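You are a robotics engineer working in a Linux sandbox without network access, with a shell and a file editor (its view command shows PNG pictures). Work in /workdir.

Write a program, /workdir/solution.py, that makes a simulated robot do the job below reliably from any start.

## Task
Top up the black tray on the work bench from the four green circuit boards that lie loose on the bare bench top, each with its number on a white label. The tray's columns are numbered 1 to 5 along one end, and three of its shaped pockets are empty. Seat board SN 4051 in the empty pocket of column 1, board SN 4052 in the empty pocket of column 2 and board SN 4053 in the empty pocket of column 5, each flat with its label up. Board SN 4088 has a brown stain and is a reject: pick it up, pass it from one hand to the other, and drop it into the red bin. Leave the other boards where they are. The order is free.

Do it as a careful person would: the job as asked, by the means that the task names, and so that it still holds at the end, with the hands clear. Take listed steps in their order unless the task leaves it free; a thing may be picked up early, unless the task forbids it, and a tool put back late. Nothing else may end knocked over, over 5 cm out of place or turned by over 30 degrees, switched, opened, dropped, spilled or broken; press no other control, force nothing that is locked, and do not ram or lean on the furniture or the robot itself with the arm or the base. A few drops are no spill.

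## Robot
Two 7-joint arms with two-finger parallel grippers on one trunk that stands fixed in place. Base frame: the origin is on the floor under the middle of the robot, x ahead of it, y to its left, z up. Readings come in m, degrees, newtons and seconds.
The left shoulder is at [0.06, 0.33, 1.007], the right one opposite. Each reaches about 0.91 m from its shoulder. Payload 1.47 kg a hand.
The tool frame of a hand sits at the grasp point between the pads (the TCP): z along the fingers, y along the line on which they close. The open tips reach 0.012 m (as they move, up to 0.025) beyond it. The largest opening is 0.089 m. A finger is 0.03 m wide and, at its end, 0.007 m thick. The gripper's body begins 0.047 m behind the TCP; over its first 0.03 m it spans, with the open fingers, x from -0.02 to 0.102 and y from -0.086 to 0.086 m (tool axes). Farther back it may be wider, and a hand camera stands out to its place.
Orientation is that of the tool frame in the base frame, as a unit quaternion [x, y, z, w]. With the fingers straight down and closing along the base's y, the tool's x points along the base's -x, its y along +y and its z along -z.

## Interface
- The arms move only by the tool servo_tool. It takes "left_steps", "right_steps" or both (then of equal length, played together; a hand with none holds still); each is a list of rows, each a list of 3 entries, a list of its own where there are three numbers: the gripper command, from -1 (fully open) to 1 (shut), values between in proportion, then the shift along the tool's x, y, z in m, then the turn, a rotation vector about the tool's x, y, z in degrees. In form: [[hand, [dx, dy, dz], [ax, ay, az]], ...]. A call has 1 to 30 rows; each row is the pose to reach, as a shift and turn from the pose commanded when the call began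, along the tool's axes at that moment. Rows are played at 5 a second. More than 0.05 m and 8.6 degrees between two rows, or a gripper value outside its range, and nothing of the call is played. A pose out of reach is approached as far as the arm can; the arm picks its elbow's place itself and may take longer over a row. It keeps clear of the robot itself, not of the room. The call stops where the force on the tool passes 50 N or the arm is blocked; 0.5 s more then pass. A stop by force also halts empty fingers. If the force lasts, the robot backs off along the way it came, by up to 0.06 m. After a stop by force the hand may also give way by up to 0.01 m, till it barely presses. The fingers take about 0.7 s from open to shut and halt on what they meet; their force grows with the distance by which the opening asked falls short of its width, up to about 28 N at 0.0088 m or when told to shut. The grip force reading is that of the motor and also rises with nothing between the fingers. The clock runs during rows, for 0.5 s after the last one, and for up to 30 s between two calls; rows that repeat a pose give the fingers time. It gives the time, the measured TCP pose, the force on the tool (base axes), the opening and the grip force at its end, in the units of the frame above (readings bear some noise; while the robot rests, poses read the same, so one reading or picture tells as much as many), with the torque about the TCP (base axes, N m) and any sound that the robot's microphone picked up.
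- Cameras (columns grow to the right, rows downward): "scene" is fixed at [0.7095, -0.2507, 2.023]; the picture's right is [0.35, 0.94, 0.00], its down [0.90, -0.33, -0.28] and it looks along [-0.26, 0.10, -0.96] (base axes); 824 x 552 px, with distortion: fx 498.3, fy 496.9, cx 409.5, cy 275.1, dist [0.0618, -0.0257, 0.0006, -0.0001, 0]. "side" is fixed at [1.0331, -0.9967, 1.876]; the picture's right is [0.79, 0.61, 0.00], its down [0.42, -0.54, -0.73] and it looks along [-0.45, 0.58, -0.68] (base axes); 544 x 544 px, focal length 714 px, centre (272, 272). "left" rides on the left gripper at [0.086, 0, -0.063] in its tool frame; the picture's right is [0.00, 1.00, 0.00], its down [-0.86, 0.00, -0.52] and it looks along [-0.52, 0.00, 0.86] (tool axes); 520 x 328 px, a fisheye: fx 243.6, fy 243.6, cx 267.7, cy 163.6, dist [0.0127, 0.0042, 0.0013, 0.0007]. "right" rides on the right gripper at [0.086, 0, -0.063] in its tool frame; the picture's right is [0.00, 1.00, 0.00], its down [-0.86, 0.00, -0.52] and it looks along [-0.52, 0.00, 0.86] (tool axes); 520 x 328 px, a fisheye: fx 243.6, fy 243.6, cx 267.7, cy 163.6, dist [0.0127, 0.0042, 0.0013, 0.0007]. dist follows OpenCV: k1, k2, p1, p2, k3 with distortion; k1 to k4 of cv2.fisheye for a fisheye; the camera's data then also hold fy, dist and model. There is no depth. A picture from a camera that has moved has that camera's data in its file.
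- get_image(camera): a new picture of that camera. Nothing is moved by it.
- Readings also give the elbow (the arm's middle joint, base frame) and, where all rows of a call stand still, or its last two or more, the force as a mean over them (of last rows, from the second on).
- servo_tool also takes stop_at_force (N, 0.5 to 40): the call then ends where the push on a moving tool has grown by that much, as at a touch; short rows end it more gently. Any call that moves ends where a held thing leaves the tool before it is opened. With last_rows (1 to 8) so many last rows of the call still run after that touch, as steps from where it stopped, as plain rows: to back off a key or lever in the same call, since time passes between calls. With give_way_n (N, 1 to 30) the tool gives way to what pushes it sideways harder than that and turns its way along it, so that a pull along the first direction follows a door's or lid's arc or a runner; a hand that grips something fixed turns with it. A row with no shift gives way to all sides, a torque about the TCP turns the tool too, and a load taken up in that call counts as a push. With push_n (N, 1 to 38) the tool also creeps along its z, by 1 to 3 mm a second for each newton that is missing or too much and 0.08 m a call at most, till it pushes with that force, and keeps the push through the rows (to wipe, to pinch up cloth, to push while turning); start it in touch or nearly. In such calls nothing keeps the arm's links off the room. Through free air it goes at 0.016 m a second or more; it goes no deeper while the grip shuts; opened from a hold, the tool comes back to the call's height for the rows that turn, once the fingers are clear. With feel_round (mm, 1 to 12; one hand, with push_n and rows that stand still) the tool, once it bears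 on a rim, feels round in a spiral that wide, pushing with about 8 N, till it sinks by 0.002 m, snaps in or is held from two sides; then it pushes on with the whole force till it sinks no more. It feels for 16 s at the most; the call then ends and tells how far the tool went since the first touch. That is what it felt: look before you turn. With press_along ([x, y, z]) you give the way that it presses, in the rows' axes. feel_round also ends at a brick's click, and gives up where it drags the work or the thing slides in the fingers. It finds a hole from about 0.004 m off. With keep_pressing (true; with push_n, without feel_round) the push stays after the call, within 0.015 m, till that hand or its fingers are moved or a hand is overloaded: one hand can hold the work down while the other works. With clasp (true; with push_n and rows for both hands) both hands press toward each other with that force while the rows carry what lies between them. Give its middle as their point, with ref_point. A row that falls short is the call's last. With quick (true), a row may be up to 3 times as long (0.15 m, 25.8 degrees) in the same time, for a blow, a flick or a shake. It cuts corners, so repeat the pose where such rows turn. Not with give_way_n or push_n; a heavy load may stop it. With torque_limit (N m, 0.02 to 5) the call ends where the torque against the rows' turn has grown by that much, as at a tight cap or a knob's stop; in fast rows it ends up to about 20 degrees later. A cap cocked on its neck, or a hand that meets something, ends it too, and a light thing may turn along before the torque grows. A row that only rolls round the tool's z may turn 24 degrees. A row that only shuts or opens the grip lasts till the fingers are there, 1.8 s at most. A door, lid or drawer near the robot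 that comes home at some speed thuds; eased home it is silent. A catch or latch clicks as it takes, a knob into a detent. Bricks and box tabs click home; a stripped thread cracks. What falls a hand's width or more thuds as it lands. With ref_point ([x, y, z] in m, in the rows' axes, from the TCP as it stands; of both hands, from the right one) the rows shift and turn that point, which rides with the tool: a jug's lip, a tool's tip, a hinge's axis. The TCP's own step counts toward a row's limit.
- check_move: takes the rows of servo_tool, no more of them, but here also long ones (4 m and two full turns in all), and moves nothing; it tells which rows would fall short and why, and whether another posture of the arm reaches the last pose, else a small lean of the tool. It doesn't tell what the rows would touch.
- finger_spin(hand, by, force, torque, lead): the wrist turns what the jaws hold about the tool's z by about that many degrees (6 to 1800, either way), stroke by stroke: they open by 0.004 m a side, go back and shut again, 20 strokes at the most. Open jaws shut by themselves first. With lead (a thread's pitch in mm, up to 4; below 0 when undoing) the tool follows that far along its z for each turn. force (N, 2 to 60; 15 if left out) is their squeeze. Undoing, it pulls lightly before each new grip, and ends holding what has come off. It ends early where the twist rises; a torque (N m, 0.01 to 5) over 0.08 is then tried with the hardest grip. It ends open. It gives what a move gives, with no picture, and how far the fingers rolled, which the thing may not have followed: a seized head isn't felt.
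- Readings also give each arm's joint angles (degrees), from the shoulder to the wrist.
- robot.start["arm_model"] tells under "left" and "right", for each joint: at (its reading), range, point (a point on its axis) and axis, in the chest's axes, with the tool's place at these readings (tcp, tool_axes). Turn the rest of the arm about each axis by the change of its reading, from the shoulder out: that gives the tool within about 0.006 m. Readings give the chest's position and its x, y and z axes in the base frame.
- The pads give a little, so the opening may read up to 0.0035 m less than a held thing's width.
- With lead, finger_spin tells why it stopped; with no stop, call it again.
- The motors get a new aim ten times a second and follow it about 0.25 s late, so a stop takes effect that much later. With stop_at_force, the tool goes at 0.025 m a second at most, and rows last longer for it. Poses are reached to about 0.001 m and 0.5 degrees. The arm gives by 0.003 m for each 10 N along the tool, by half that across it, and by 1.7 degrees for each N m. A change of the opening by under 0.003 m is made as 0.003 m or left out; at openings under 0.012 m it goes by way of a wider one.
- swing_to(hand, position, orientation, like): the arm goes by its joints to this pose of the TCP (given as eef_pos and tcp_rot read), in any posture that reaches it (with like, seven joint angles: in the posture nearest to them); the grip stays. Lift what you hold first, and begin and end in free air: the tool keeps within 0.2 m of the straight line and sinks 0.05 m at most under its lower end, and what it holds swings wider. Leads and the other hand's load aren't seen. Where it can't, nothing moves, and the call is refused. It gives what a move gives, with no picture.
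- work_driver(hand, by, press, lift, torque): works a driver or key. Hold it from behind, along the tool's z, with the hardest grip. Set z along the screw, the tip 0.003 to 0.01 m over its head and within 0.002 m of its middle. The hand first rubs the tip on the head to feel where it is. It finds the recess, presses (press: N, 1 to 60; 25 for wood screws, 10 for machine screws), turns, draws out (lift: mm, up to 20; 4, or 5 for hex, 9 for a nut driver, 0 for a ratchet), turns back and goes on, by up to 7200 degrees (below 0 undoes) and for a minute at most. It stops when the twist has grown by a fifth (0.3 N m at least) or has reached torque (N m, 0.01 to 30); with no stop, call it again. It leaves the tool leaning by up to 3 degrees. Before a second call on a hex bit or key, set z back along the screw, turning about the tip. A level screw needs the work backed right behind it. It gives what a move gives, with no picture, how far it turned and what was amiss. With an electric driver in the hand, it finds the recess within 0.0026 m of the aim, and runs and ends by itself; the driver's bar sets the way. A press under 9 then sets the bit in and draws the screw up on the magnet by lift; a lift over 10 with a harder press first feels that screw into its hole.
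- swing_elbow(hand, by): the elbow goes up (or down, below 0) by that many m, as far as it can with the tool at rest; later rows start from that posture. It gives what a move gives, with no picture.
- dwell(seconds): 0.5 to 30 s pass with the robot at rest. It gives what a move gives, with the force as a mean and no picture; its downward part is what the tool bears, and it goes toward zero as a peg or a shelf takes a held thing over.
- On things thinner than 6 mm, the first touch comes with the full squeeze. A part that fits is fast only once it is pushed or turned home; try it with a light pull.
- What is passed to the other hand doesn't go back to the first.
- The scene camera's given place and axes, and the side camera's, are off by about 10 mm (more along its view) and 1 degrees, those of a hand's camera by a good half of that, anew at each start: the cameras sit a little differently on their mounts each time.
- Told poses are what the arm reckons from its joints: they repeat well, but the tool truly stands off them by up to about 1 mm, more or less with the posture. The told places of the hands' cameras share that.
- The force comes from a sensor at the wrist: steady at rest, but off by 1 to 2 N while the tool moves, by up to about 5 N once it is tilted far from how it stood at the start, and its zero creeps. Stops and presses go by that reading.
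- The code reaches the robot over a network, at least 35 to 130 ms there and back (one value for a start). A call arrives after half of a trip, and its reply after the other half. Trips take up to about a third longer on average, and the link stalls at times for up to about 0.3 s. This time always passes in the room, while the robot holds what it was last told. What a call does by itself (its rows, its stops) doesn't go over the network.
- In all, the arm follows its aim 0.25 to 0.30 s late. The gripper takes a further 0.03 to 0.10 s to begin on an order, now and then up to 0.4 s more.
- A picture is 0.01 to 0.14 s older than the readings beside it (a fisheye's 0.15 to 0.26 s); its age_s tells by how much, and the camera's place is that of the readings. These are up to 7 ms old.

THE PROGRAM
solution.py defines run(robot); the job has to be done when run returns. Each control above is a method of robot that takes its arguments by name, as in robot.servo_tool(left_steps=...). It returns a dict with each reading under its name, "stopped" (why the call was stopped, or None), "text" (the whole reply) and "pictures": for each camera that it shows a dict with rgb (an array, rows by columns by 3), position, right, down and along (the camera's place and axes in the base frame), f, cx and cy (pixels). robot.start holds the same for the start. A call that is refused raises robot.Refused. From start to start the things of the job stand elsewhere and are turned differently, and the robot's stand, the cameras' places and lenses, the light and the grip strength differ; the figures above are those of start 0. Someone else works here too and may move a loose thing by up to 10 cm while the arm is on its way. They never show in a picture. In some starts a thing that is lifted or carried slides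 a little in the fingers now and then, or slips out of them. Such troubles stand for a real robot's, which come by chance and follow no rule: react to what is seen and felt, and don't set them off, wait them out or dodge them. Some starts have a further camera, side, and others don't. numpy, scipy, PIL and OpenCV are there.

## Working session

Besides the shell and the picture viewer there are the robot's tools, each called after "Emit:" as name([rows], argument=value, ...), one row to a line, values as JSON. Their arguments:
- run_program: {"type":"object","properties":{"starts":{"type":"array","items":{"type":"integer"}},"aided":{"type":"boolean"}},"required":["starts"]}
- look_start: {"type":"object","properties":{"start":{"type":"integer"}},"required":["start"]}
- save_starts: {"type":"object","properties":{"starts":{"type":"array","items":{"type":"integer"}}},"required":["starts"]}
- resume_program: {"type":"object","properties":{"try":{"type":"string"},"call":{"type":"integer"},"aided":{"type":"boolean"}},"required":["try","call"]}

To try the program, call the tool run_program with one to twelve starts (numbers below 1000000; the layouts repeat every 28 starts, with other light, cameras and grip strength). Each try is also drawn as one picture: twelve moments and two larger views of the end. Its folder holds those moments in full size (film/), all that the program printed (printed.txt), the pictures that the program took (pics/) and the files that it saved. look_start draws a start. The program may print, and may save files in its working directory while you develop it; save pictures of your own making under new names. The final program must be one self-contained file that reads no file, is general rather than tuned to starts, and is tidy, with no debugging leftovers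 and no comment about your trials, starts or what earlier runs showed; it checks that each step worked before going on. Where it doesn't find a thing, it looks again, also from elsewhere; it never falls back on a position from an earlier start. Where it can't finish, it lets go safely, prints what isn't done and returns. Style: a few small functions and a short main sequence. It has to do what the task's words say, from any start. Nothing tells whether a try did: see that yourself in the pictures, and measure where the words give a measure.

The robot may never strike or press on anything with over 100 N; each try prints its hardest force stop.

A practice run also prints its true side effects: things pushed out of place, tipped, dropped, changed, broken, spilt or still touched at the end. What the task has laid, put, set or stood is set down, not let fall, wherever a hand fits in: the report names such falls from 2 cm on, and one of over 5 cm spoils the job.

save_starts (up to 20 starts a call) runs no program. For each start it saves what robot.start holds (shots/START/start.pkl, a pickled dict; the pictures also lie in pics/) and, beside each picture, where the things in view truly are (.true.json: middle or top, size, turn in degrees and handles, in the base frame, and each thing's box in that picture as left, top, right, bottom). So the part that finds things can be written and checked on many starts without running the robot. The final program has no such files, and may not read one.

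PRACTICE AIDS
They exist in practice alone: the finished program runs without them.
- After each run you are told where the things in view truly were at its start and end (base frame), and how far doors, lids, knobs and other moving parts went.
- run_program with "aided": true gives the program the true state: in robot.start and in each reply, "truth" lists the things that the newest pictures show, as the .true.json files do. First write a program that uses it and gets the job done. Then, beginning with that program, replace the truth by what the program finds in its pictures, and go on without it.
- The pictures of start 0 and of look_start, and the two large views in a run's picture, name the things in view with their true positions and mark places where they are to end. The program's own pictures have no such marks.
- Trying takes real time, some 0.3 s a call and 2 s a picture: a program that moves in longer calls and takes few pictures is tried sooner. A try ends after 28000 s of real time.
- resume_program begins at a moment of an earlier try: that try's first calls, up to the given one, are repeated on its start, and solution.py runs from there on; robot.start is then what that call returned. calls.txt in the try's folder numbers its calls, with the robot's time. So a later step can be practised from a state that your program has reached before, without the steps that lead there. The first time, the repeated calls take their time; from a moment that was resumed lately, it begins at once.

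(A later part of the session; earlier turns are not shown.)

View /workdir/dev/v/g.png

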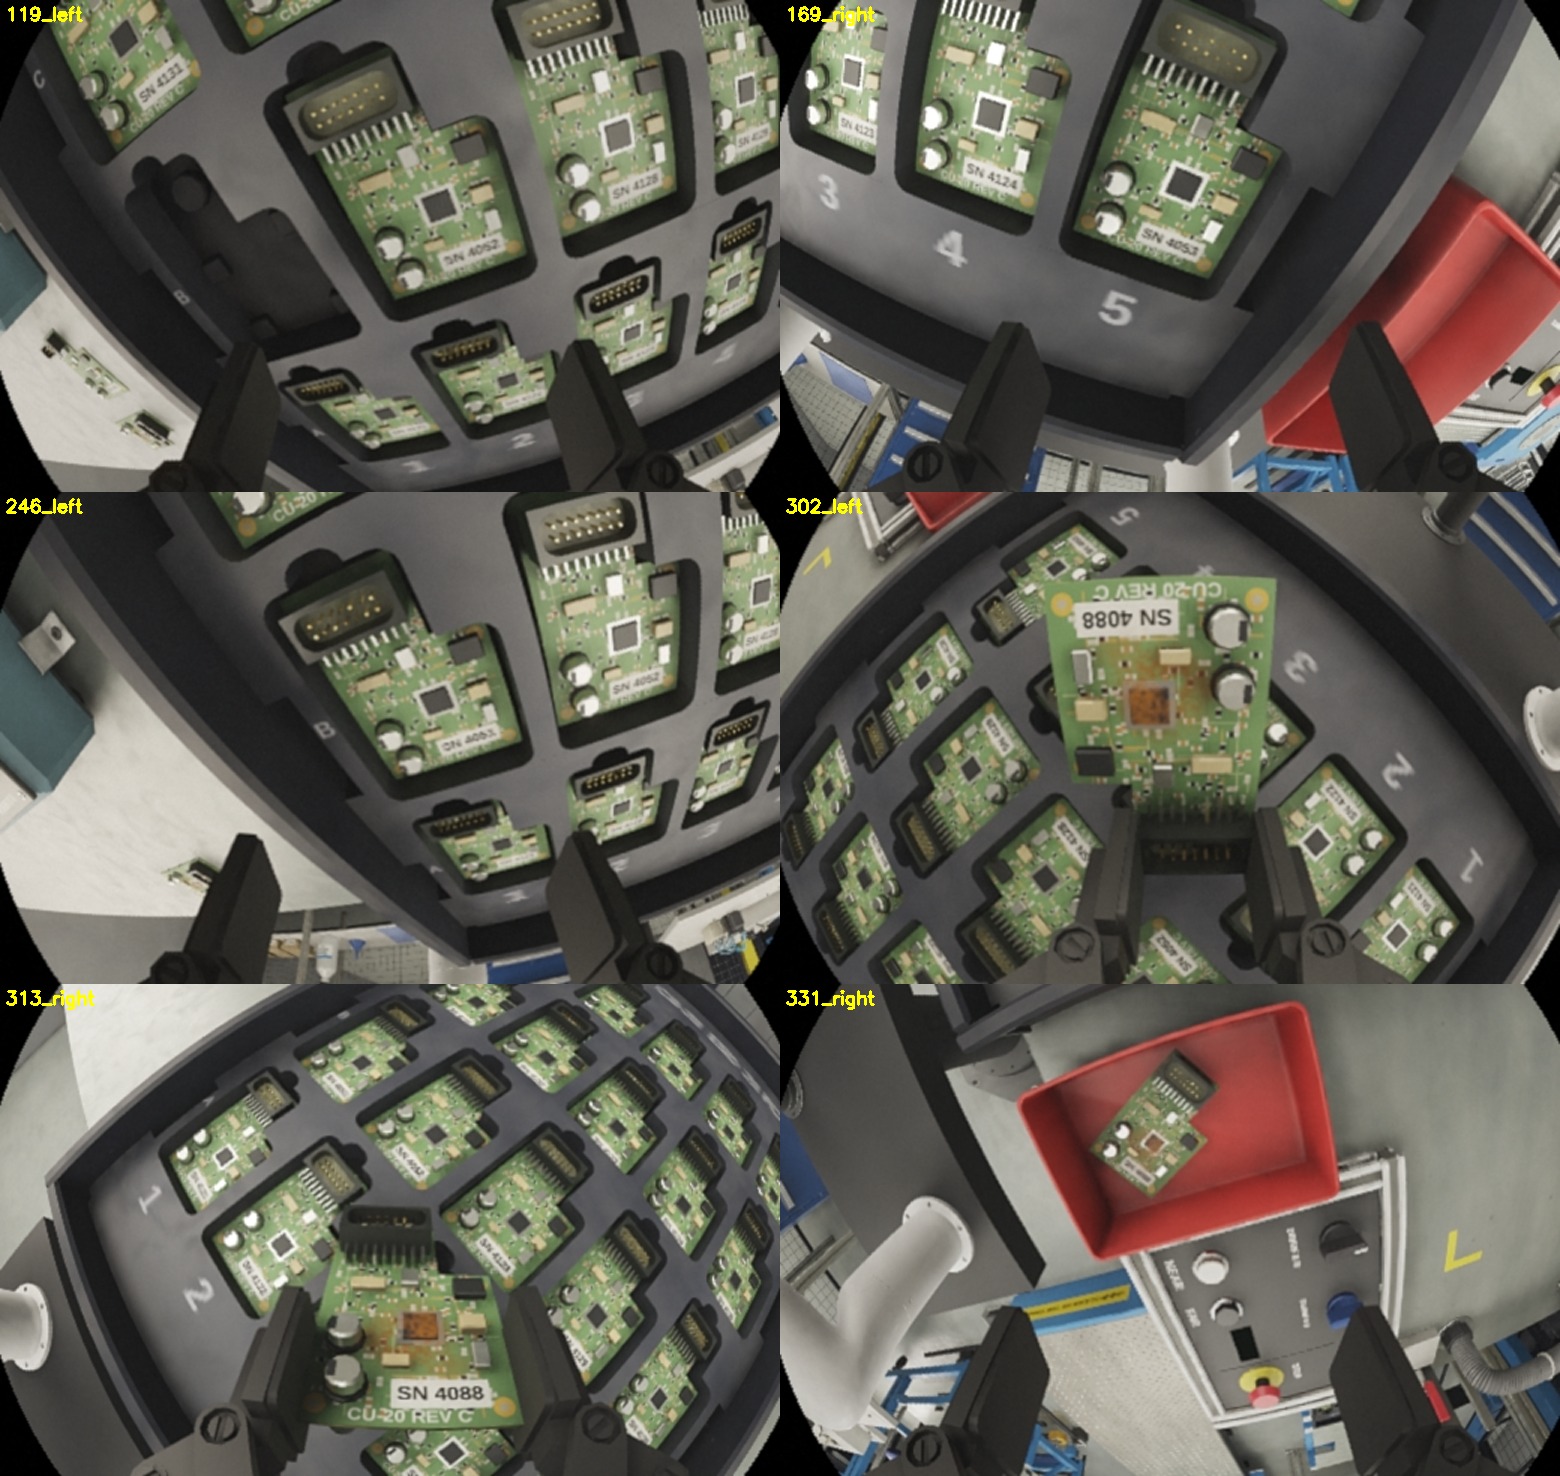

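Emit:
run_program(starts=[411,412,413,414,415,416,417,418])

```text
start 411: the program ran to its end; ended at 556 s after 310 calls; force stops 0; side effects: none; picture: runs/041_start411/film.png
truly, at the start (base frame, m): circuit board middle [0.513, 0.263, 0.887], turned 82.0 degrees; rework bin middle [0.46, -0.52, 0.91], turned 180.0 degrees; circuit board middle [0.592, 0.093, 0.887], turned -173.0 degrees; station tray pocket B1 top [0.61, -0.073, 0.911], turned -90.0 degrees; circuit board middle [0.476, 0.093, 0.887], turned -164.0 degrees; station tray pocket B2 top [0.61, -0.147, 0.911], turned -90.0 degrees; circuit board middle [0.776, -0.597, 0.887], turned 87.0 degrees; station tray pocket A5 top [0.498, -0.367, 0.911], turned -90.0 degrees; circuit board middle [0.498, -0.22, 0.918], turned -91.0 degrees; circuit board middle [0.498, -0.293, 0.918], turned -90.0 degrees; circuit board middle [0.497, -0.146, 0.918], turned -91.0 degrees; circuit board middle [0.498, -0.073, 0.918], turned -90.0 degrees; circuit board middle [0.61, -0.221, 0.918], turned -90.0 degrees; circuit board middle [0.61, -0.293, 0.918], turned -90.0 degrees; circuit board middle [0.61, -0.367, 0.918], turned -89.0 degrees; tester power switch middle [0.697, 0.16, 0.966], turned to 0.0 degrees (shut 0.0, open 90.0)
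truly, at the end (base frame, m): circuit board middle [0.433, -0.517, 0.891], turned -86.0 degrees; rework bin middle [0.459, -0.52, 0.91], turned 180.0 degrees; circuit board middle [0.609, -0.071, 0.918], turned -90.0 degrees; station tray pocket B1 top [0.61, -0.073, 0.911], turned -90.0 degrees; circuit board middle [0.61, -0.149, 0.918], turned -91.0 degrees; station tray pocket B2 top [0.61, -0.147, 0.911], turned -90.0 degrees; circuit board middle [0.499, -0.368, 0.918], turned -90.0 degrees; station tray pocket A5 top [0.498, -0.367, 0.911], turned -90.0 degrees
truly, parts that move: tester power switch turns from 0 (shut) to 90 (open) degrees: 0 at the start, 0 to 0 on the way, 0 at the end; green start button slides from 0 (shut) to 4 (open) mm: -0 at the start, -0 to -0 on the way, -0 at the end; white near button slides from 0 (shut) to 4 (open) mm: -0 at the start, -0 to -0 on the way, -0 at the end; black far button slides from 0 (shut) to 4 (open) mm: -0 at the start, -0 to -0 on the way, -0 at the end; red stop button slides from 0 (shut) to 7 (open) mm: 0 at the start, 0 to 0 on the way, 0 at the end; drive switch turns from 0 (shut) to 90 (open) degrees: 0 at the start, 0 to 0 on the way, 0 at the end; clamp switch turns from 0 (shut) to 90 (open) degrees: 0 at the start, 0 to 0 on the way, 0 at the end; test probes slides from 0 (shut) to 3 (open) mm: -0 at the start, -0 to -0 on the way, -0 at the end
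Setback: board SN 4053 does not lie flat in its pocket
Setback: the board is not where it was expected
Setback: something is in the left hand's way
Setback: something is in the left hand's way
Setback: something is in the left hand's way

start 412: the program ran to its end; ended at 367 s after 215 calls; force stops 0; side effects: none; picture: runs/041_start412/film.png
truly, at the start (base frame, m): circuit board middle [0.147, 0.544, 0.887], turned -47.0 degrees; rework bin middle [0.607, 0.044, 0.91], turned -135.0 degrees; circuit board middle [0.23, 0.644, 0.887], turned 26.0 degrees; station tray pocket B1 top [0.396, 0.465, 0.911], turned -45.0 degrees; circuit board middle [0.165, 0.421, 0.887], turned -24.0 degrees; station tray pocket B2 top [0.448, 0.413, 0.911], turned -45.0 degrees; circuit board middle [0.899, 0.279, 0.887], turned 25.0 degrees; station tray pocket A5 top [0.525, 0.178, 0.911], turned -45.0 degrees; green start button middle [0.18, 0.803, 0.961], slid to -0.0 (shut 0.0, open 0.004); tester power switch middle [0.309, 0.677, 0.966], turned to 0.0 degrees (shut 0.0, open 90.0)
truly, at the end (base frame, m): circuit board middle [0.589, 0.029, 0.891], turned -47.0 degrees; rework bin middle [0.607, 0.044, 0.91], turned -135.0 degrees; circuit board middle [0.397, 0.463, 0.918], turned -45.0 degrees; station tray pocket B1 top [0.396, 0.465, 0.911], turned -45.0 degrees; circuit board middle [0.447, 0.413, 0.918], turned -45.0 degrees; station tray pocket B2 top [0.448, 0.413, 0.911], turned -45.0 degrees; circuit board middle [0.526, 0.178, 0.918], turned -45.0 degrees; station tray pocket A5 top [0.525, 0.178, 0.911], turned -45.0 degrees
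truly, parts that move: green start button slides from 0 (shut) to 4 (open) mm: -0 at the start, -0 to -0 on the way, -0 at the end; tester power switch turns from 0 (shut) to 90 (open) degrees: 0 at the start, 0 to 0 on the way, 0 at the end; test probes slides from 0 (shut) to 3 (open) mm: -0 at the start, -0 to -0 on the way, -0 at the end; tester lid turns from 0 (shut) to 100 (open) degrees: 100 at the start, 100 to 100 on the way, 100 at the end; drive switch turns from 0 (shut) to 90 (open) degrees: 0 at the start, 0 to 0 on the way, 0 at the end; clamp switch turns from 0 (shut) to 90 (open) degrees: 0 at the start, 0 to 0 on the way, 0 at the end; white near button slides from 0 (shut) to 4 (open) mm: -0 at the start, -0 to -0 on the way, -0 at the end; black far button slides from 0 (shut) to 4 (open) mm: -0 at the start, -0 to -0 on the way, -0 at the end

start 413: the program ran to its end; ended at 401 s after 230 calls; force stops 0; side effects: none; picture: runs/041_start413/film.png
truly, at the start (base frame, m): circuit board middle [0.557, 0.587, 0.887], turned -8.0 degrees; rework bin middle [0.523, -0.382, 0.91], turned -139.0 degrees; circuit board middle [0.596, 0.358, 0.887], turned 176.0 degrees; station tray pocket B1 top [0.61, 0.124, 0.911], turned -90.0 degrees; circuit board middle [0.434, 0.264, 0.887], turned 164.0 degrees; station tray pocket B2 top [0.61, 0.05, 0.911], turned -90.0 degrees; circuit board middle [0.774, -0.312, 0.887], turned 129.0 degrees; station tray pocket A5 top [0.498, -0.17, 0.911], turned -90.0 degrees; circuit board middle [0.498, 0.124, 0.918], turned -90.0 degrees; circuit board middle [0.498, 0.051, 0.918], turned -91.0 degrees; circuit board middle [0.498, -0.096, 0.918], turned -90.0 degrees; circuit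 board middle [0.498, -0.023, 0.918], turned -91.0 degrees; circuit board middle [0.61, -0.17, 0.918], turned -89.0 degrees; circuit board middle [0.61, -0.096, 0.918], turned -90.0 degrees; circuit board middle [0.61, -0.024, 0.918], turned -90.0 degrees; tester power switch middle [0.697, 0.26, 0.966], turned to 0.0 degrees (shut 0.0, open 90.0)
truly, at the end (base frame, m): circuit board middle [0.5, -0.392, 0.891], turned -44.0 degrees; rework bin middle [0.523, -0.382, 0.91], turned -139.0 degrees; circuit board middle [0.609, 0.125, 0.918], turned -90.0 degrees; station tray pocket B1 top [0.61, 0.124, 0.911], turned -90.0 degrees; circuit board middle [0.611, 0.05, 0.918], turned -91.0 degrees; station tray pocket B2 top [0.61, 0.05, 0.911], turned -90.0 degrees; circuit board middle [0.497, -0.172, 0.918], turned -90.0 degrees; station tray pocket A5 top [0.498, -0.17, 0.911], turned -90.0 degrees
truly, parts that move: tester power switch turns from 0 (shut) to 90 (open) degrees: 0 at the start, 0 to 0 on the way, 0 at the end; green start button slides from 0 (shut) to 4 (open) mm: -0 at the start, -0 to -0 on the way, -0 at the end; white near button slides from 0 (shut) to 4 (open) mm: -0 at the start, -0 to -0 on the way, -0 at the end; black far button slides from 0 (shut) to 4 (open) mm: -0 at the start, -0 to -0 on the way, -0 at the end; drive switch turns from 0 (shut) to 90 (open) degrees: 0 at the start, 0 to 0 on the way, 0 at the end; clamp switch turns from 0 (shut) to 90 (open) degrees: 0 at the start, 0 to 0 on the way, 0 at the end; red stop button slides from 0 (shut) to 7 (open) mm: 0 at the start, 0 to 0 on the way, 0 at the end; test probes slides from 0 (shut) to 3 (open) mm: -0 at the start, -0 to -0 on the way, -0 at the end
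Setback: the board slipped out of the left hand

start 414: the program ran to its end; ended at 479 s after 280 calls; force stops 0; side effects: none; picture: runs/041_start414/film.png
truly, at the start (base frame, m): circuit board middle [0.432, 0.337, 0.887], turned 38.0 degrees; rework bin middle [0.479, -0.447, 0.91], turned -1.0 degrees; circuit board middle [0.557, 0.194, 0.887], turned 13.0 degrees; station tray pocket B1 top [0.61, -0.009, 0.911], turned -90.0 degrees; circuit board middle [0.434, 0.142, 0.887], turned -82.0 degrees; station tray pocket B2 top [0.61, -0.083, 0.911], turned -90.0 degrees; circuit board middle [0.78, -0.565, 0.887], turned -40.0 degrees; station tray pocket A5 top [0.498, -0.303, 0.911], turned -90.0 degrees; circuit board middle [0.498, -0.009, 0.918], turned -90.0 degrees; circuit board middle [0.498, -0.082, 0.918], turned -91.0 degrees; circuit board middle [0.498, -0.156, 0.918], turned -91.0 degrees; circuit board middle [0.498, -0.229, 0.918], turned -90.0 degrees; tester power switch middle [0.697, 0.21, 0.966], turned to 0.0 degrees (shut 0.0, open 90.0); circuit board middle [0.61, -0.157, 0.918], turned -90.0 degrees; circuit board middle [0.61, -0.229, 0.918], turned -90.0 degrees; circuit board middle [0.61, -0.303, 0.918], turned -89.0 degrees
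truly, at the end (base frame, m): circuit board middle [0.456, -0.44, 0.891], turned -77.0 degrees; rework bin middle [0.478, -0.447, 0.91], turned -1.0 degrees; circuit board middle [0.61, -0.009, 0.918], turned -90.0 degrees; station tray pocket B1 top [0.61, -0.009, 0.911], turned -90.0 degrees; circuit board middle [0.609, -0.084, 0.918], turned -91.0 degrees; station tray pocket B2 top [0.61, -0.083, 0.911], turned -90.0 degrees; circuit board middle [0.499, -0.303, 0.918], turned -92.0 degrees; station tray pocket A5 top [0.498, -0.303, 0.911], turned -90.0 degrees
truly, parts that move: tester power switch turns from 0 (shut) to 90 (open) degrees: 0 at the start, 0 to 0 on the way, 0 at the end; green start button slides from 0 (shut) to 4 (open) mm: -0 at the start, -0 to -0 on the way, -0 at the end; white near button slides from 0 (shut) to 4 (open) mm: -0 at the start, -0 to -0 on the way, -0 at the end; black far button slides from 0 (shut) to 4 (open) mm: -0 at the start, -0 to -0 on the way, -0 at the end; red stop button slides from 0 (shut) to 7 (open) mm: 0 at the start, 0 to 0 on the way, 0 at the end; drive switch turns from 0 (shut) to 90 (open) degrees: 0 at the start, 0 to 0 on the way, 0 at the end; clamp switch turns from 0 (shut) to 90 (open) degrees: 0 at the start, 0 to 0 on the way, 0 at the end; red air valve turns from 0 (shut) to 90 (open) degrees: 0 at the start, 0 to 0 on the way, 0 at the end
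Setback: the board is not where it was expected
Setback: the board slipped out of the left hand

start 415: the program ran to its end; ended at 372 s after 213 calls; force stops 0; side effects: none; picture: runs/041_start415/film.png
truly, at the start (base frame, m): circuit board middle [0.47, 0.4, 0.887], turned 122.0 degrees; rework bin middle [0.515, -0.405, 0.91], turned 177.0 degrees; circuit board middle [0.644, 0.266, 0.887], turned -169.0 degrees; station tray pocket B1 top [0.66, 0.071, 0.911], turned -90.0 degrees; circuit board middle [0.54, 0.22, 0.887], turned -110.0 degrees; station tray pocket B2 top [0.66, -0.003, 0.911], turned -90.0 degrees; circuit board middle [0.796, -0.408, 0.887], turned 24.0 degrees; station tray pocket A5 top [0.548, -0.223, 0.911], turned -90.0 degrees; circuit board middle [0.548, 0.071, 0.918], turned -90.0 degrees; circuit board middle [0.548, -0.002, 0.918], turned -91.0 degrees; circuit board middle [0.548, -0.149, 0.918], turned -90.0 degrees; circuit board middle [0.548, -0.076, 0.918], turned -91.0 degrees; tester power switch middle [0.747, 0.21, 0.966], turned to 0.0 degrees (shut 0.0, open 90.0); circuit board middle [0.66, -0.149, 0.918], turned -90.0 degrees; circuit board middle [0.66, -0.223, 0.918], turned -89.0 degrees; circuit board middle [0.66, -0.077, 0.918], turned -90.0 degrees
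truly, at the end (base frame, m): circuit board middle [0.492, -0.396, 0.891], turned -91.0 degrees; rework bin middle [0.514, -0.405, 0.91], turned 177.0 degrees; circuit board middle [0.66, 0.07, 0.918], turned -90.0 degrees; station tray pocket B1 top [0.66, 0.071, 0.911], turned -90.0 degrees; circuit board middle [0.66, -0.002, 0.918], turned -90.0 degrees; station tray pocket B2 top [0.66, -0.003, 0.911], turned -90.0 degrees; circuit board middle [0.547, -0.223, 0.918], turned -90.0 degrees; station tray pocket A5 top [0.548, -0.223, 0.911], turned -90.0 degrees
truly, parts that move: tester power switch turns from 0 (shut) to 90 (open) degrees: 0 at the start, 0 to 0 on the way, 0 at the end; green start button slides from 0 (shut) to 4 (open) mm: -0 at the start, -0 to -0 on the way, -0 at the end; white near button slides from 0 (shut) to 4 (open) mm: -0 at the start, -0 to -0 on the way, -0 at the end; black far button slides from 0 (shut) to 4 (open) mm: -0 at the start, -0 to -0 on the way, -0 at the end; red stop button slides from 0 (shut) to 7 (open) mm: 0 at the start, 0 to 0 on the way, 0 at the end; drive switch turns from 0 (shut) to 90 (open) degrees: 0 at the start, 0 to 0 on the way, 0 at the end; clamp switch turns from 0 (shut) to 90 (open) degrees: 0 at the start, 0 to 0 on the way, 0 at the end; yellow read button slides from 0 (shut) to 4 (open) mm: -0 at the start, -0 to -0 on the way, -0 at the end

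start 416: the program ran to its end; ended at 340 s after 193 calls; force stops 0; side effects: none; picture: runs/041_start416/film.png
truly, at the start (base frame, m): circuit board middle [0.446, 0.47, 0.887], turned 122.0 degrees; rework bin middle [0.445, -0.403, 0.91], turned 24.0 degrees; circuit board middle [0.574, 0.373, 0.887], turned 124.0 degrees; station tray pocket B1 top [0.61, 0.096, 0.914], turned -90.0 degrees; circuit board middle [0.514, 0.214, 0.887], turned 99.0 degrees; station tray pocket B2 top [0.61, 0.023, 0.913], turned -90.0 degrees; circuit board middle [0.739, -0.427, 0.887], turned 110.0 degrees; station tray pocket A5 top [0.498, -0.198, 0.911], turned -90.0 degrees; circuit board middle [0.498, -0.124, 0.919], turned -90.0 degrees; circuit board middle [0.498, -0.05, 0.919], turned -91.0 degrees; circuit board middle [0.498, 0.023, 0.92], turned -91.0 degrees; circuit board middle [0.498, 0.096, 0.92], turned -90.0 degrees; circuit board middle [0.61, -0.123, 0.919], turned -90.0 degrees; circuit board middle [0.61, -0.197, 0.918], turned -89.0 degrees; circuit board middle [0.61, -0.051, 0.919], turned -90.0 degrees; station tray middle [0.66, -0.051, 0.919], turned -90.0 degrees
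truly, at the end (base frame, m): circuit board middle [0.417, -0.408, 0.891], turned -70.0 degrees; rework bin middle [0.445, -0.403, 0.91], turned 24.0 degrees; circuit board middle [0.611, 0.094, 0.92], turned -90.0 degrees; station tray pocket B1 top [0.61, 0.096, 0.914], turned -90.0 degrees; circuit board middle [0.609, 0.025, 0.92], turned -90.0 degrees; station tray pocket B2 top [0.61, 0.023, 0.913], turned -90.0 degrees; circuit board middle [0.498, -0.199, 0.918], turned -90.0 degrees; station tray pocket A5 top [0.498, -0.198, 0.911], turned -90.0 degrees
truly, parts that move: white near button slides from 0 (shut) to 4 (open) mm: -0 at the start, -0 to -0 on the way, -0 at the end; black far button slides from 0 (shut) to 4 (open) mm: -0 at the start, -0 to -0 on the way, -0 at the end; drive switch turns from 0 (shut) to 90 (open) degrees: 0 at the start, 0 to 0 on the way, 0 at the end; clamp switch turns from 0 (shut) to 90 (open) degrees: 0 at the start, 0 to 0 on the way, 0 at the end; red stop button slides from 0 (shut) to 7 (open) mm: 0 at the start, 0 to 0 on the way, 0 at the end; tester power switch turns from 0 (shut) to 90 (open) degrees: 0 at the start, 0 to 0 on the way, 0 at the end; green start button slides from 0 (shut) to 4 (open) mm: -0 at the start, -0 to -0 on the way, -0 at the end; yellow read button slides from 0 (shut) to 4 (open) mm: -0 at the start, -0 to -0 on the way, -0 at the end

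start 417: the program ran to its end; ended at 355 s after 209 calls; force stops 0; side effects: none; picture: runs/041_start417/film.png
truly, at the start (base frame, m): circuit board middle [0.632, 0.438, 0.887], turned 11.0 degrees; rework bin middle [0.508, -0.486, 0.91], turned -171.0 degrees; circuit board middle [0.519, 0.171, 0.887], turned -128.0 degrees; station tray pocket B1 top [0.61, 0.041, 0.914], turned -90.0 degrees; circuit board middle [0.417, 0.172, 0.887], turned 1.0 degrees; station tray pocket B2 top [0.61, -0.033, 0.913], turned -90.0 degrees; circuit board middle [0.671, -0.523, 0.887], turned -83.0 degrees; station tray pocket A5 top [0.498, -0.253, 0.911], turned -90.0 degrees; circuit board middle [0.498, -0.179, 0.919], turned -90.0 degrees; circuit board middle [0.498, -0.106, 0.919], turned -91.0 degrees; circuit board middle [0.498, 0.041, 0.92], turned -90.0 degrees; circuit board middle [0.498, -0.033, 0.92], turned -91.0 degrees; circuit board middle [0.61, -0.179, 0.919], turned -90.0 degrees; circuit board middle [0.61, -0.253, 0.918], turned -89.0 degrees; circuit board middle [0.61, -0.107, 0.919], turned -90.0 degrees; tester power switch middle [0.697, 0.16, 0.966], turned to 0.0 degrees (shut 0.0, open 90.0)
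truly, at the end (base frame, m): circuit board middle [0.484, -0.482, 0.891], turned -72.0 degrees; rework bin middle [0.507, -0.486, 0.91], turned -171.0 degrees; circuit board middle [0.609, 0.042, 0.92], turned -90.0 degrees; station tray pocket B1 top [0.61, 0.041, 0.914], turned -90.0 degrees; circuit board middle [0.611, -0.034, 0.92], turned -90.0 degrees; station tray pocket B2 top [0.61, -0.033, 0.913], turned -90.0 degrees; circuit board middle [0.499, -0.254, 0.918], turned -91.0 degrees; station tray pocket A5 top [0.498, -0.253, 0.911], turned -90.0 degrees
truly, parts that move: tester power switch turns from 0 (shut) to 90 (open) degrees: 0 at the start, 0 to 0 on the way, 0 at the end; green start button slides from 0 (shut) to 4 (open) mm: -0 at the start, -0 to -0 on the way, -0 at the end; white near button slides from 0 (shut) to 4 (open) mm: -0 at the start, -0 to -0 on the way, -0 at the end; black far button slides from 0 (shut) to 4 (open) mm: -0 at the start, -0 to -0 on the way, -0 at the end; red stop button slides from 0 (shut) to 7 (open) mm: 0 at the start, 0 to 0 on the way, 0 at the end; drive switch turns from 0 (shut) to 90 (open) degrees: 0 at the start, 0 to 0 on the way, 0 at the end; clamp switch turns from 0 (shut) to 90 (open) degrees: 0 at the start, 0 to 0 on the way, 0 at the end; yellow read button slides from 0 (shut) to 4 (open) mm: -0 at the start, -0 to -0 on the way, -0 at the end

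start 418: the program ran to its end; ended at 332 s after 192 calls; force stops 0; side effects: none; picture: runs/041_start418/film.png
truly, at the start (base frame, m): circuit board middle [0.491, 0.499, 0.887], turned 31.0 degrees; rework bin middle [0.46, -0.399, 0.91], turned 180.0 degrees; circuit board middle [0.563, 0.287, 0.887], turned -167.0 degrees; station tray pocket B1 top [0.61, 0.048, 0.911], turned -90.0 degrees; circuit board middle [0.446, 0.276, 0.887], turned -41.0 degrees; station tray pocket B2 top [0.61, -0.026, 0.911], turned -90.0 degrees; circuit board middle [0.774, -0.467, 0.887], turned 101.0 degrees; station tray pocket A5 top [0.498, -0.246, 0.911], turned -90.0 degrees; circuit board middle [0.498, 0.048, 0.918], turned -90.0 degrees; circuit board middle [0.498, -0.172, 0.918], turned -90.0 degrees; circuit board middle [0.498, -0.099, 0.918], turned -91.0 degrees; circuit board middle [0.498, -0.025, 0.918], turned -91.0 degrees; tester power switch middle [0.697, 0.26, 0.966], turned to 0.0 degrees (shut 0.0, open 90.0); circuit board middle [0.61, -0.172, 0.918], turned -90.0 degrees; circuit board middle [0.61, -0.246, 0.918], turned -89.0 degrees; circuit board middle [0.61, -0.1, 0.918], turned -90.0 degrees
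truly, at the end (base frame, m): circuit board middle [0.437, -0.398, 0.891], turned -80.0 degrees; rework bin middle [0.459, -0.399, 0.91], turned 180.0 degrees; circuit board middle [0.61, 0.05, 0.918], turned -90.0 degrees; station tray pocket B1 top [0.61, 0.048, 0.911], turned -90.0 degrees; circuit board middle [0.611, -0.026, 0.918], turned -91.0 degrees; station tray pocket B2 top [0.61, -0.026, 0.911], turned -90.0 degrees; circuit board middle [0.498, -0.246, 0.918], turned -90.0 degrees; station tray pocket A5 top [0.498, -0.246, 0.911], turned -90.0 degrees
truly, parts that move: tester power switch turns from 0 (shut) to 90 (open) degrees: 0 at the start, 0 to 0 on the way, 0 at the end; black far button slides from 0 (shut) to 4 (open) mm: -0 at the start, -0 to -0 on the way, -0 at the end; white near button slides from 0 (shut) to 4 (open) mm: -0 at the start, -0 to -0 on the way, -0 at the end; red stop button slides from 0 (shut) to 7 (open) mm: 0 at the start, 0 to 0 on the way, 0 at the end; clamp switch turns from 0 (shut) to 90 (open) degrees: 0 at the start, 0 to 0 on the way, 0 at the end; drive switch turns from 0 (shut) to 90 (open) degrees: 0 at the start, 0 to 0 on the way, 0 at the end; red air valve turns from 0 (shut) to 90 (open) degrees: 0 at the start, 0 to 0 on the way, 0 at the end; green start button slides from 0 (shut) to 4 (open) mm: -0 at the start, -0 to -0 on the way, -0 at the end
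```

Emit:
run_program(starts=[419,420,421,422,423,424,425,426])

```text
start 419: the program ran to its end; ended at 420 s after 240 calls; force stops 0; side effects: none; picture: runs/042_start419/film.png
truly, at the start (base frame, m): circuit board middle [0.471, 0.398, 0.887], turned 115.0 degrees; rework bin middle [0.495, -0.458, 0.91], turned -177.0 degrees; circuit board middle [0.623, 0.242, 0.887], turned 161.0 degrees; station tray pocket B1 top [0.66, -0.017, 0.911], turned -90.0 degrees; circuit board middle [0.488, 0.27, 0.887], turned 15.0 degrees; station tray pocket B2 top [0.66, -0.09, 0.911], turned -90.0 degrees; circuit board middle [0.83, -0.504, 0.887], turned -104.0 degrees; station tray pocket A5 top [0.548, -0.311, 0.911], turned -90.0 degrees; circuit board middle [0.548, -0.164, 0.918], turned -91.0 degrees; circuit board middle [0.548, -0.237, 0.918], turned -90.0 degrees; circuit board middle [0.548, -0.09, 0.918], turned -91.0 degrees; circuit board middle [0.548, -0.016, 0.918], turned -90.0 degrees; circuit board middle [0.66, -0.165, 0.918], turned -90.0 degrees; circuit board middle [0.66, -0.237, 0.918], turned -90.0 degrees; circuit board middle [0.661, -0.31, 0.918], turned -89.0 degrees
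truly, at the end (base frame, m): circuit board middle [0.468, -0.458, 0.891], turned -91.0 degrees; rework bin middle [0.495, -0.458, 0.91], turned -177.0 degrees; circuit board middle [0.662, -0.016, 0.918], turned -90.0 degrees; station tray pocket B1 top [0.66, -0.017, 0.911], turned -90.0 degrees; circuit board middle [0.66, -0.09, 0.918], turned -90.0 degrees; station tray pocket B2 top [0.66, -0.09, 0.911], turned -90.0 degrees; circuit board middle [0.549, -0.311, 0.918], turned -90.0 degrees; station tray pocket A5 top [0.548, -0.311, 0.911], turned -90.0 degrees
truly, parts that move: green start button slides from 0 (shut) to 4 (open) mm: -0 at the start, -0 to -0 on the way, -0 at the end; white near button slides from 0 (shut) to 4 (open) mm: -0 at the start, -0 to -0 on the way, -0 at the end; black far button slides from 0 (shut) to 4 (open) mm: -0 at the start, -0 to -0 on the way, -0 at the end; drive switch turns from 0 (shut) to 90 (open) degrees: 0 at the start, 0 to 0 on the way, 0 at the end; clamp switch turns from 0 (shut) to 90 (open) degrees: 0 at the start, 0 to 0 on the way, 0 at the end; red stop button slides from 0 (shut) to 7 (open) mm: 0 at the start, 0 to 0 on the way, 0 at the end; tester power switch turns from 0 (shut) to 90 (open) degrees: 0 at the start, 0 to 0 on the way, 0 at the end; yellow read button slides from 0 (shut) to 4 (open) mm: -0 at the start, -0 to -0 on the way, -0 at the end
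Setback: the board is not where it was expected

start 420: the program ran to its end; ended at 368 s after 206 calls; force stops 0; side effects: none; picture: runs/042_start420/film.png
truly, at the start (base frame, m): circuit board middle [0.469, 0.354, 0.887], turned 158.0 degrees; rework bin middle [0.46, -0.452, 0.91], turned 180.0 degrees; circuit board middle [0.533, 0.225, 0.887], turned -175.0 degrees; station tray pocket B1 top [0.61, -0.005, 0.911], turned -90.0 degrees; circuit board middle [0.43, 0.122, 0.887], turned 83.0 degrees; station tray pocket B2 top [0.61, -0.079, 0.911], turned -90.0 degrees; circuit board middle [0.742, -0.493, 0.887], turned -159.0 degrees; station tray pocket A5 top [0.498, -0.299, 0.911], turned -90.0 degrees; circuit board middle [0.498, -0.005, 0.918], turned -90.0 degrees; circuit board middle [0.498, -0.078, 0.918], turned -91.0 degrees; circuit board middle [0.498, -0.225, 0.918], turned -90.0 degrees; circuit board middle [0.498, -0.152, 0.918], turned -91.0 degrees; tester power switch middle [0.697, 0.21, 0.966], turned to 0.0 degrees (shut 0.0, open 90.0); circuit board middle [0.61, -0.225, 0.918], turned -90.0 degrees; circuit board middle [0.61, -0.153, 0.918], turned -90.0 degrees; circuit board middle [0.61, -0.299, 0.918], turned -89.0 degrees
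truly, at the end (base frame, m): circuit board middle [0.44, -0.447, 0.891], turned -81.0 degrees; rework bin middle [0.459, -0.452, 0.91], turned 180.0 degrees; circuit board middle [0.61, -0.007, 0.918], turned -90.0 degrees; station tray pocket B1 top [0.61, -0.005, 0.911], turned -90.0 degrees; circuit board middle [0.61, -0.077, 0.918], turned -90.0 degrees; station tray pocket B2 top [0.61, -0.079, 0.911], turned -90.0 degrees; circuit board middle [0.498, -0.3, 0.918], turned -90.0 degrees; station tray pocket A5 top [0.498, -0.299, 0.911], turned -90.0 degrees
truly, parts that move: tester power switch turns from 0 (shut) to 90 (open) degrees: 0 at the start, 0 to 0 on the way, 0 at the end; green start button slides from 0 (shut) to 4 (open) mm: -0 at the start, -0 to -0 on the way, -0 at the end; white near button slides from 0 (shut) to 4 (open) mm: -0 at the start, -0 to -0 on the way, -0 at the end; black far button slides from 0 (shut) to 4 (open) mm: -0 at the start, -0 to -0 on the way, -0 at the end; red stop button slides from 0 (shut) to 7 (open) mm: 0 at the start, 0 to 0 on the way, 0 at the end; drive switch turns from 0 (shut) to 90 (open) degrees: 0 at the start, 0 to 0 on the way, 0 at the end; clamp switch turns from 0 (shut) to 90 (open) degrees: 0 at the start, 0 to 0 on the way, 0 at the end; test probes slides from 0 (shut) to 3 (open) mm: -0 at the start, -0 to -0 on the way, -0 at the end

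start 421: the program ran to its end; ended at 428 s after 240 calls; force stops 0; side effects: none; picture: runs/042_start421/film.png
truly, at the start (base frame, m): circuit board middle [0.404, 0.585, 0.887], turned -14.0 degrees; rework bin middle [0.443, -0.363, 0.91], turned 91.0 degrees; circuit board middle [0.585, 0.224, 0.887], turned -157.0 degrees; station tray pocket B1 top [0.631, 0.087, 0.911], turned -90.0 degrees; circuit board middle [0.615, 0.356, 0.887], turned -34.0 degrees; station tray pocket B2 top [0.631, 0.013, 0.911], turned -90.0 degrees; circuit board middle [0.74, -0.466, 0.887], turned -95.0 degrees; station tray pocket A5 top [0.519, -0.207, 0.911], turned -90.0 degrees; circuit board middle [0.519, -0.133, 0.918], turned -90.0 degrees; circuit board middle [0.519, -0.06, 0.918], turned -91.0 degrees; circuit board middle [0.519, 0.014, 0.918], turned -91.0 degrees; circuit board middle [0.631, -0.133, 0.918], turned -90.0 degrees; circuit board middle [0.519, 0.087, 0.918], turned -90.0 degrees; circuit board middle [0.631, -0.207, 0.918], turned -89.0 degrees; circuit board middle [0.631, -0.061, 0.918], turned -90.0 degrees; station tray middle [0.681, -0.06, 0.917], turned -90.0 degrees
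truly, at the end (base frame, m): circuit board middle [0.44, -0.392, 0.891], turned -1.0 degrees; rework bin middle [0.443, -0.363, 0.91], turned 91.0 degrees; circuit board middle [0.632, 0.085, 0.918], turned -90.0 degrees; station tray pocket B1 top [0.631, 0.087, 0.911], turned -90.0 degrees; circuit board middle [0.632, 0.013, 0.918], turned -90.0 degrees; station tray pocket B2 top [0.631, 0.013, 0.911], turned -90.0 degrees; circuit board middle [0.52, -0.208, 0.918], turned -90.0 degrees; station tray pocket A5 top [0.519, -0.207, 0.911], turned -90.0 degrees
truly, parts that move: white near button slides from 0 (shut) to 4 (open) mm: -0 at the start, -0 to -0 on the way, -0 at the end; black far button slides from 0 (shut) to 4 (open) mm: -0 at the start, -0 to -0 on the way, -0 at the end; drive switch turns from 0 (shut) to 90 (open) degrees: 0 at the start, 0 to 0 on the way, 0 at the end; clamp switch turns from 0 (shut) to 90 (open) degrees: 0 at the start, 0 to 0 on the way, 0 at the end; red stop button slides from 0 (shut) to 7 (open) mm: 0 at the start, 0 to 0 on the way, 0 at the end; green start button slides from 0 (shut) to 4 (open) mm: -0 at the start, -0 to -0 on the way, -0 at the end; tester power switch turns from 0 (shut) to 90 (open) degrees: 0 at the start, 0 to 0 on the way, 0 at the end; red air valve turns from 0 (shut) to 90 (open) degrees: 0 at the start, 0 to 0 on the way, 0 at the end

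start 422: the program ran to its end; ended at 390 s after 224 calls; force stops 0; side effects: none; picture: runs/042_start422/film.png
truly, at the start (base frame, m): circuit board middle [0.585, 0.378, 0.887], turned 35.0 degrees; rework bin middle [0.46, -0.395, 0.91], turned 180.0 degrees; circuit board middle [0.564, 0.246, 0.887], turned 156.0 degrees; station tray pocket B1 top [0.61, 0.052, 0.911], turned -90.0 degrees; circuit board middle [0.429, 0.388, 0.887], turned -29.0 degrees; station tray pocket B2 top [0.61, -0.022, 0.911], turned -90.0 degrees; circuit board middle [0.792, -0.492, 0.887], turned 144.0 degrees; station tray pocket A5 top [0.498, -0.242, 0.911], turned -90.0 degrees; circuit board middle [0.498, -0.168, 0.918], turned -90.0 degrees; circuit board middle [0.498, 0.052, 0.918], turned -90.0 degrees; circuit board middle [0.498, -0.095, 0.918], turned -91.0 degrees; circuit board middle [0.498, -0.021, 0.918], turned -91.0 degrees; circuit board middle [0.61, -0.168, 0.918], turned -90.0 degrees; circuit board middle [0.61, -0.242, 0.918], turned -89.0 degrees; circuit board middle [0.61, -0.096, 0.918], turned -90.0 degrees; tester power switch middle [0.697, 0.26, 0.966], turned to 0.0 degrees (shut 0.0, open 90.0)
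truly, at the end (base frame, m): circuit board middle [0.434, -0.392, 0.891], turned -81.0 degrees; rework bin middle [0.459, -0.395, 0.91], turned 180.0 degrees; circuit board middle [0.61, 0.051, 0.918], turned -90.0 degrees; station tray pocket B1 top [0.61, 0.052, 0.911], turned -90.0 degrees; circuit board middle [0.612, -0.022, 0.918], turned -90.0 degrees; station tray pocket B2 top [0.61, -0.022, 0.911], turned -90.0 degrees; circuit board middle [0.498, -0.243, 0.918], turned -90.0 degrees; station tray pocket A5 top [0.498, -0.242, 0.911], turned -90.0 degrees
truly, parts that move: tester power switch turns from 0 (shut) to 90 (open) degrees: 0 at the start, 0 to 0 on the way, 0 at the end; green start button slides from 0 (shut) to 4 (open) mm: -0 at the start, -0 to -0 on the way, -0 at the end; black far button slides from 0 (shut) to 4 (open) mm: -0 at the start, -0 to -0 on the way, -0 at the end; white near button slides from 0 (shut) to 4 (open) mm: -0 at the start, -0 to -0 on the way, -0 at the end; red stop button slides from 0 (shut) to 7 (open) mm: 0 at the start, 0 to 0 on the way, 0 at the end; clamp switch turns from 0 (shut) to 90 (open) degrees: 0 at the start, 0 to 0 on the way, 0 at the end; drive switch turns from 0 (shut) to 90 (open) degrees: 0 at the start, 0 to 0 on the way, 0 at the end; red air valve turns from 0 (shut) to 90 (open) degrees: 0 at the start, 0 to 0 on the way, 0 at the end
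Setback: the board is not where it was expected

start 423: the program ran to its end; ended at 421 s after 244 calls; force stops 0; side effects: none; picture: runs/042_start423/film.png
truly, at the start (base frame, m): circuit board middle [0.486, 0.56, 0.887], turned 73.0 degrees; rework bin middle [0.46, -0.402, 0.91], turned -122.0 degrees; circuit board middle [0.577, 0.366, 0.887], turned 98.0 degrees; station tray pocket B1 top [0.61, 0.082, 0.911], turned -90.0 degrees; circuit board middle [0.586, 0.23, 0.887], turned -129.0 degrees; station tray pocket B2 top [0.61, 0.009, 0.911], turned -90.0 degrees; circuit board middle [0.669, -0.43, 0.887], turned 5.0 degrees; station tray pocket A5 top [0.498, -0.212, 0.911], turned -90.0 degrees; circuit board middle [0.498, 0.083, 0.918], turned -90.0 degrees; circuit board middle [0.498, 0.009, 0.918], turned -91.0 degrees; circuit board middle [0.498, -0.138, 0.918], turned -90.0 degrees; circuit board middle [0.498, -0.065, 0.918], turned -91.0 degrees; circuit board middle [0.61, -0.138, 0.918], turned -90.0 degrees; tester power switch middle [0.697, 0.21, 0.966], turned to 0.0 degrees (shut 0.0, open 90.0); circuit board middle [0.611, -0.211, 0.918], turned -89.0 degrees; circuit board middle [0.61, -0.066, 0.918], turned -90.0 degrees
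truly, at the end (base frame, m): circuit board middle [0.442, -0.42, 0.891], turned -26.0 degrees; rework bin middle [0.46, -0.402, 0.91], turned -122.0 degrees; circuit board middle [0.611, 0.082, 0.918], turned -90.0 degrees; station tray pocket B1 top [0.61, 0.082, 0.911], turned -90.0 degrees; circuit board middle [0.611, 0.008, 0.918], turned -90.0 degrees; station tray pocket B2 top [0.61, 0.009, 0.911], turned -90.0 degrees; circuit board middle [0.498, -0.211, 0.918], turned -90.0 degrees; station tray pocket A5 top [0.498, -0.212, 0.911], turned -90.0 degrees
truly, parts that move: tester power switch turns from 0 (shut) to 90 (open) degrees: 0 at the start, 0 to 0 on the way, 0 at the end; green start button slides from 0 (shut) to 4 (open) mm: -0 at the start, -0 to -0 on the way, -0 at the end; white near button slides from 0 (shut) to 4 (open) mm: -0 at the start, -0 to -0 on the way, -0 at the end; drive switch turns from 0 (shut) to 90 (open) degrees: 0 at the start, 0 to 0 on the way, 0 at the end; black far button slides from 0 (shut) to 4 (open) mm: -0 at the start, -0 to -0 on the way, -0 at the end; clamp switch turns from 0 (shut) to 90 (open) degrees: 0 at the start, 0 to 0 on the way, 0 at the end; red stop button slides from 0 (shut) to 7 (open) mm: 0 at the start, 0 to 0 on the way, 0 at the end; yellow read button slides from 0 (shut) to 4 (open) mm: -0 at the start, -0 to -0 on the way, -0 at the end
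Setback: the board is not where it was expected

start 424: the program ran to its end; ended at 345 s after 198 calls; force stops 0; side effects: none; picture: runs/042_start424/film.png
truly, at the start (base frame, m): circuit board middle [0.59, 0.502, 0.887], turned 115.0 degrees; rework bin middle [0.51, -0.407, 0.91], turned 180.0 degrees; circuit board middle [0.618, 0.39, 0.887], turned -75.0 degrees; station tray pocket B1 top [0.66, 0.04, 0.911], turned -90.0 degrees; circuit board middle [0.569, 0.179, 0.887], turned -52.0 degrees; station tray pocket B2 top [0.66, -0.034, 0.911], turned -90.0 degrees; circuit board middle [0.704, -0.391, 0.887], turned 24.0 degrees; station tray pocket A5 top [0.548, -0.254, 0.911], turned -90.0 degrees; circuit board middle [0.548, 0.04, 0.918], turned -90.0 degrees; circuit board middle [0.548, -0.18, 0.918], turned -90.0 degrees; circuit board middle [0.548, -0.107, 0.918], turned -91.0 degrees; circuit board middle [0.548, -0.033, 0.918], turned -91.0 degrees; circuit board middle [0.66, -0.18, 0.918], turned -90.0 degrees; circuit board middle [0.66, -0.108, 0.918], turned -90.0 degrees; circuit board middle [0.66, -0.254, 0.918], turned -89.0 degrees
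truly, at the end (base frame, m): circuit board middle [0.483, -0.405, 0.891], turned -94.0 degrees; rework bin middle [0.51, -0.407, 0.91], turned 180.0 degrees; circuit board middle [0.66, 0.04, 0.918], turned -90.0 degrees; station tray pocket B1 top [0.66, 0.04, 0.911], turned -90.0 degrees; circuit board middle [0.66, -0.035, 0.918], turned -91.0 degrees; station tray pocket B2 top [0.66, -0.034, 0.911], turned -90.0 degrees; circuit board middle [0.547, -0.254, 0.918], turned -90.0 degrees; station tray pocket A5 top [0.548, -0.254, 0.911], turned -90.0 degrees
truly, parts that move: green start button slides from 0 (shut) to 4 (open) mm: -0 at the start, -0 to -0 on the way, -0 at the end; white near button slides from 0 (shut) to 4 (open) mm: -0 at the start, -0 to -0 on the way, -0 at the end; black far button slides from 0 (shut) to 4 (open) mm: -0 at the start, -0 to -0 on the way, -0 at the end; drive switch turns from 0 (shut) to 90 (open) degrees: 0 at the start, 0 to 0 on the way, 0 at the end; clamp switch turns from 0 (shut) to 90 (open) degrees: 0 at the start, 0 to 0 on the way, 0 at the end; red stop button slides from 0 (shut) to 7 (open) mm: 0 at the start, 0 to 0 on the way, 0 at the end; tester power switch turns from 0 (shut) to 90 (open) degrees: 0 at the start, 0 to 0 on the way, 0 at the end; test probes slides from 0 (shut) to 3 (open) mm: -0 at the start, -0 to -0 on the way, -0 at the end

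start 425: the program ran to its end; ended at 457 s after 257 calls; force stops 0; side effects: none; picture: runs/042_start425/film.png
truly, at the start (base frame, m): circuit board middle [0.44, 0.235, 0.887], turned -170.0 degrees; rework bin middle [0.39, -0.448, 0.91], turned 14.0 degrees; circuit board middle [0.47, 0.356, 0.887], turned 84.0 degrees; station tray pocket B1 top [0.564, -0.002, 0.911], turned -89.0 degrees; circuit board middle [0.548, 0.167, 0.887], turned -49.0 degrees; station tray pocket B2 top [0.565, -0.075, 0.911], turned -89.0 degrees; circuit board middle [0.708, -0.459, 0.887], turned 35.0 degrees; station tray pocket A5 top [0.456, -0.297, 0.911], turned -89.0 degrees; circuit board middle [0.452, -0.002, 0.918], turned -89.0 degrees; circuit board middle [0.455, -0.223, 0.918], turned -89.0 degrees; circuit board middle [0.453, -0.15, 0.918], turned -90.0 degrees; circuit board middle [0.452, -0.076, 0.918], turned -90.0 degrees; tester power switch middle [0.647, 0.21, 0.966], turned to 0.0 degrees (shut 0.0, open 90.0); circuit board middle [0.567, -0.222, 0.918], turned -90.0 degrees; circuit board middle [0.568, -0.295, 0.918], turned -89.0 degrees; circuit board middle [0.566, -0.149, 0.918], turned -89.0 degrees
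truly, at the end (base frame, m): circuit board middle [0.363, -0.449, 0.891], turned -80.0 degrees; rework bin middle [0.39, -0.448, 0.91], turned 14.0 degrees; circuit board middle [0.565, -0.002, 0.918], turned -90.0 degrees; station tray pocket B1 top [0.564, -0.002, 0.911], turned -89.0 degrees; circuit board middle [0.567, -0.076, 0.918], turned -89.0 degrees; station tray pocket B2 top [0.565, -0.075, 0.911], turned -89.0 degrees; circuit board middle [0.457, -0.297, 0.918], turned -89.0 degrees; station tray pocket A5 top [0.456, -0.297, 0.911], turned -89.0 degrees; black far button middle [0.394, -0.63, 0.904], slid to -0.0 (shut 0.0, open 0.004); white near button middle [0.394, -0.58, 0.904], slid to -0.0 (shut 0.0, open 0.004); red stop button middle [0.405, -0.745, 0.918], slid to 0.0 (shut 0.0, open 0.007)
truly, parts that move: tester power switch turns from 0 (shut) to 90 (open) degrees: 0 at the start, 0 to 0 on the way, 0 at the end; green start button slides from 0 (shut) to 4 (open) mm: -0 at the start, -0 to -0 on the way, -0 at the end; white near button slides from 0 (shut) to 4 (open) mm: -0 at the start, -0 to -0 on the way, -0 at the end; black far button slides from 0 (shut) to 4 (open) mm: -0 at the start, -0 to -0 on the way, -0 at the end; red stop button slides from 0 (shut) to 7 (open) mm: 0 at the start, 0 to 0 on the way, 0 at the end; drive switch turns from 0 (shut) to 90 (open) degrees: 0 at the start, 0 to 0 on the way, 0 at the end; clamp switch turns from 0 (shut) to 90 (open) degrees: 0 at the start, 0 to 0 on the way, 0 at the end; test probes slides from 0 (shut) to 3 (open) mm: -0 at the start, -0 to -0 on the way, -0 at the end
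Setback: the board is not where it was expected

start 426: the program ran to its end; ended at 338 s after 205 calls; force stops 0; side effects: none; picture: runs/042_start426/film.png
truly, at the start (base frame, m): circuit board middle [0.44, 0.111, 0.887], turned 11.0 degrees; rework bin middle [0.46, -0.485, 0.91], turned 180.0 degrees; circuit board middle [0.536, 0.264, 0.887], turned -96.0 degrees; station tray pocket B1 top [0.61, -0.038, 0.911], turned -90.0 degrees; circuit board middle [0.584, 0.164, 0.887], turned 138.0 degrees; station tray pocket B2 top [0.61, -0.112, 0.911], turned -90.0 degrees; circuit board middle [0.685, -0.571, 0.887], turned 167.0 degrees; station tray pocket A5 top [0.498, -0.332, 0.911], turned -90.0 degrees; circuit board middle [0.498, -0.258, 0.918], turned -90.0 degrees; circuit board middle [0.498, -0.185, 0.918], turned -91.0 degrees; circuit board middle [0.498, -0.111, 0.918], turned -91.0 degrees; circuit board middle [0.498, -0.038, 0.918], turned -90.0 degrees; circuit board middle [0.61, -0.258, 0.918], turned -90.0 degrees; circuit board middle [0.61, -0.186, 0.918], turned -90.0 degrees; circuit board middle [0.61, -0.332, 0.918], turned -89.0 degrees
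truly, at the end (base frame, m): circuit board middle [0.444, -0.489, 0.891], turned -89.0 degrees; rework bin middle [0.46, -0.485, 0.91], turned 180.0 degrees; circuit board middle [0.61, -0.039, 0.918], turned -91.0 degrees; station tray pocket B1 top [0.61, -0.038, 0.911], turned -90.0 degrees; circuit board middle [0.611, -0.112, 0.918], turned -90.0 degrees; station tray pocket B2 top [0.61, -0.112, 0.911], turned -90.0 degrees; circuit board middle [0.5, -0.332, 0.918], turned -89.0 degrees; station tray pocket A5 top [0.498, -0.332, 0.911], turned -90.0 degrees
truly, parts that move: green start button slides from 0 (shut) to 4 (open) mm: -0 at the start, -0 to -0 on the way, -0 at the end; white near button slides from 0 (shut) to 4 (open) mm: -0 at the start, -0 to -0 on the way, -0 at the end; black far button slides from 0 (shut) to 4 (open) mm: -0 at the start, -0 to -0 on the way, -0 at the end; red stop button slides from 0 (shut) to 7 (open) mm: 0 at the start, 0 to 0 on the way, 0 at the end; drive switch turns from 0 (shut) to 90 (open) degrees: 0 at the start, 0 to 0 on the way, 0 at the end; clamp switch turns from 0 (shut) to 90 (open) degrees: 0 at the start, 0 to 0 on the way, 0 at the end; tester power switch turns from 0 (shut) to 90 (open) degrees: 0 at the start, 0 to 0 on the way, 0 at the end; test probes slides from 0 (shut) to 3 (open) mm: -0 at the start, -0 to -0 on the way, -0 at the end
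```

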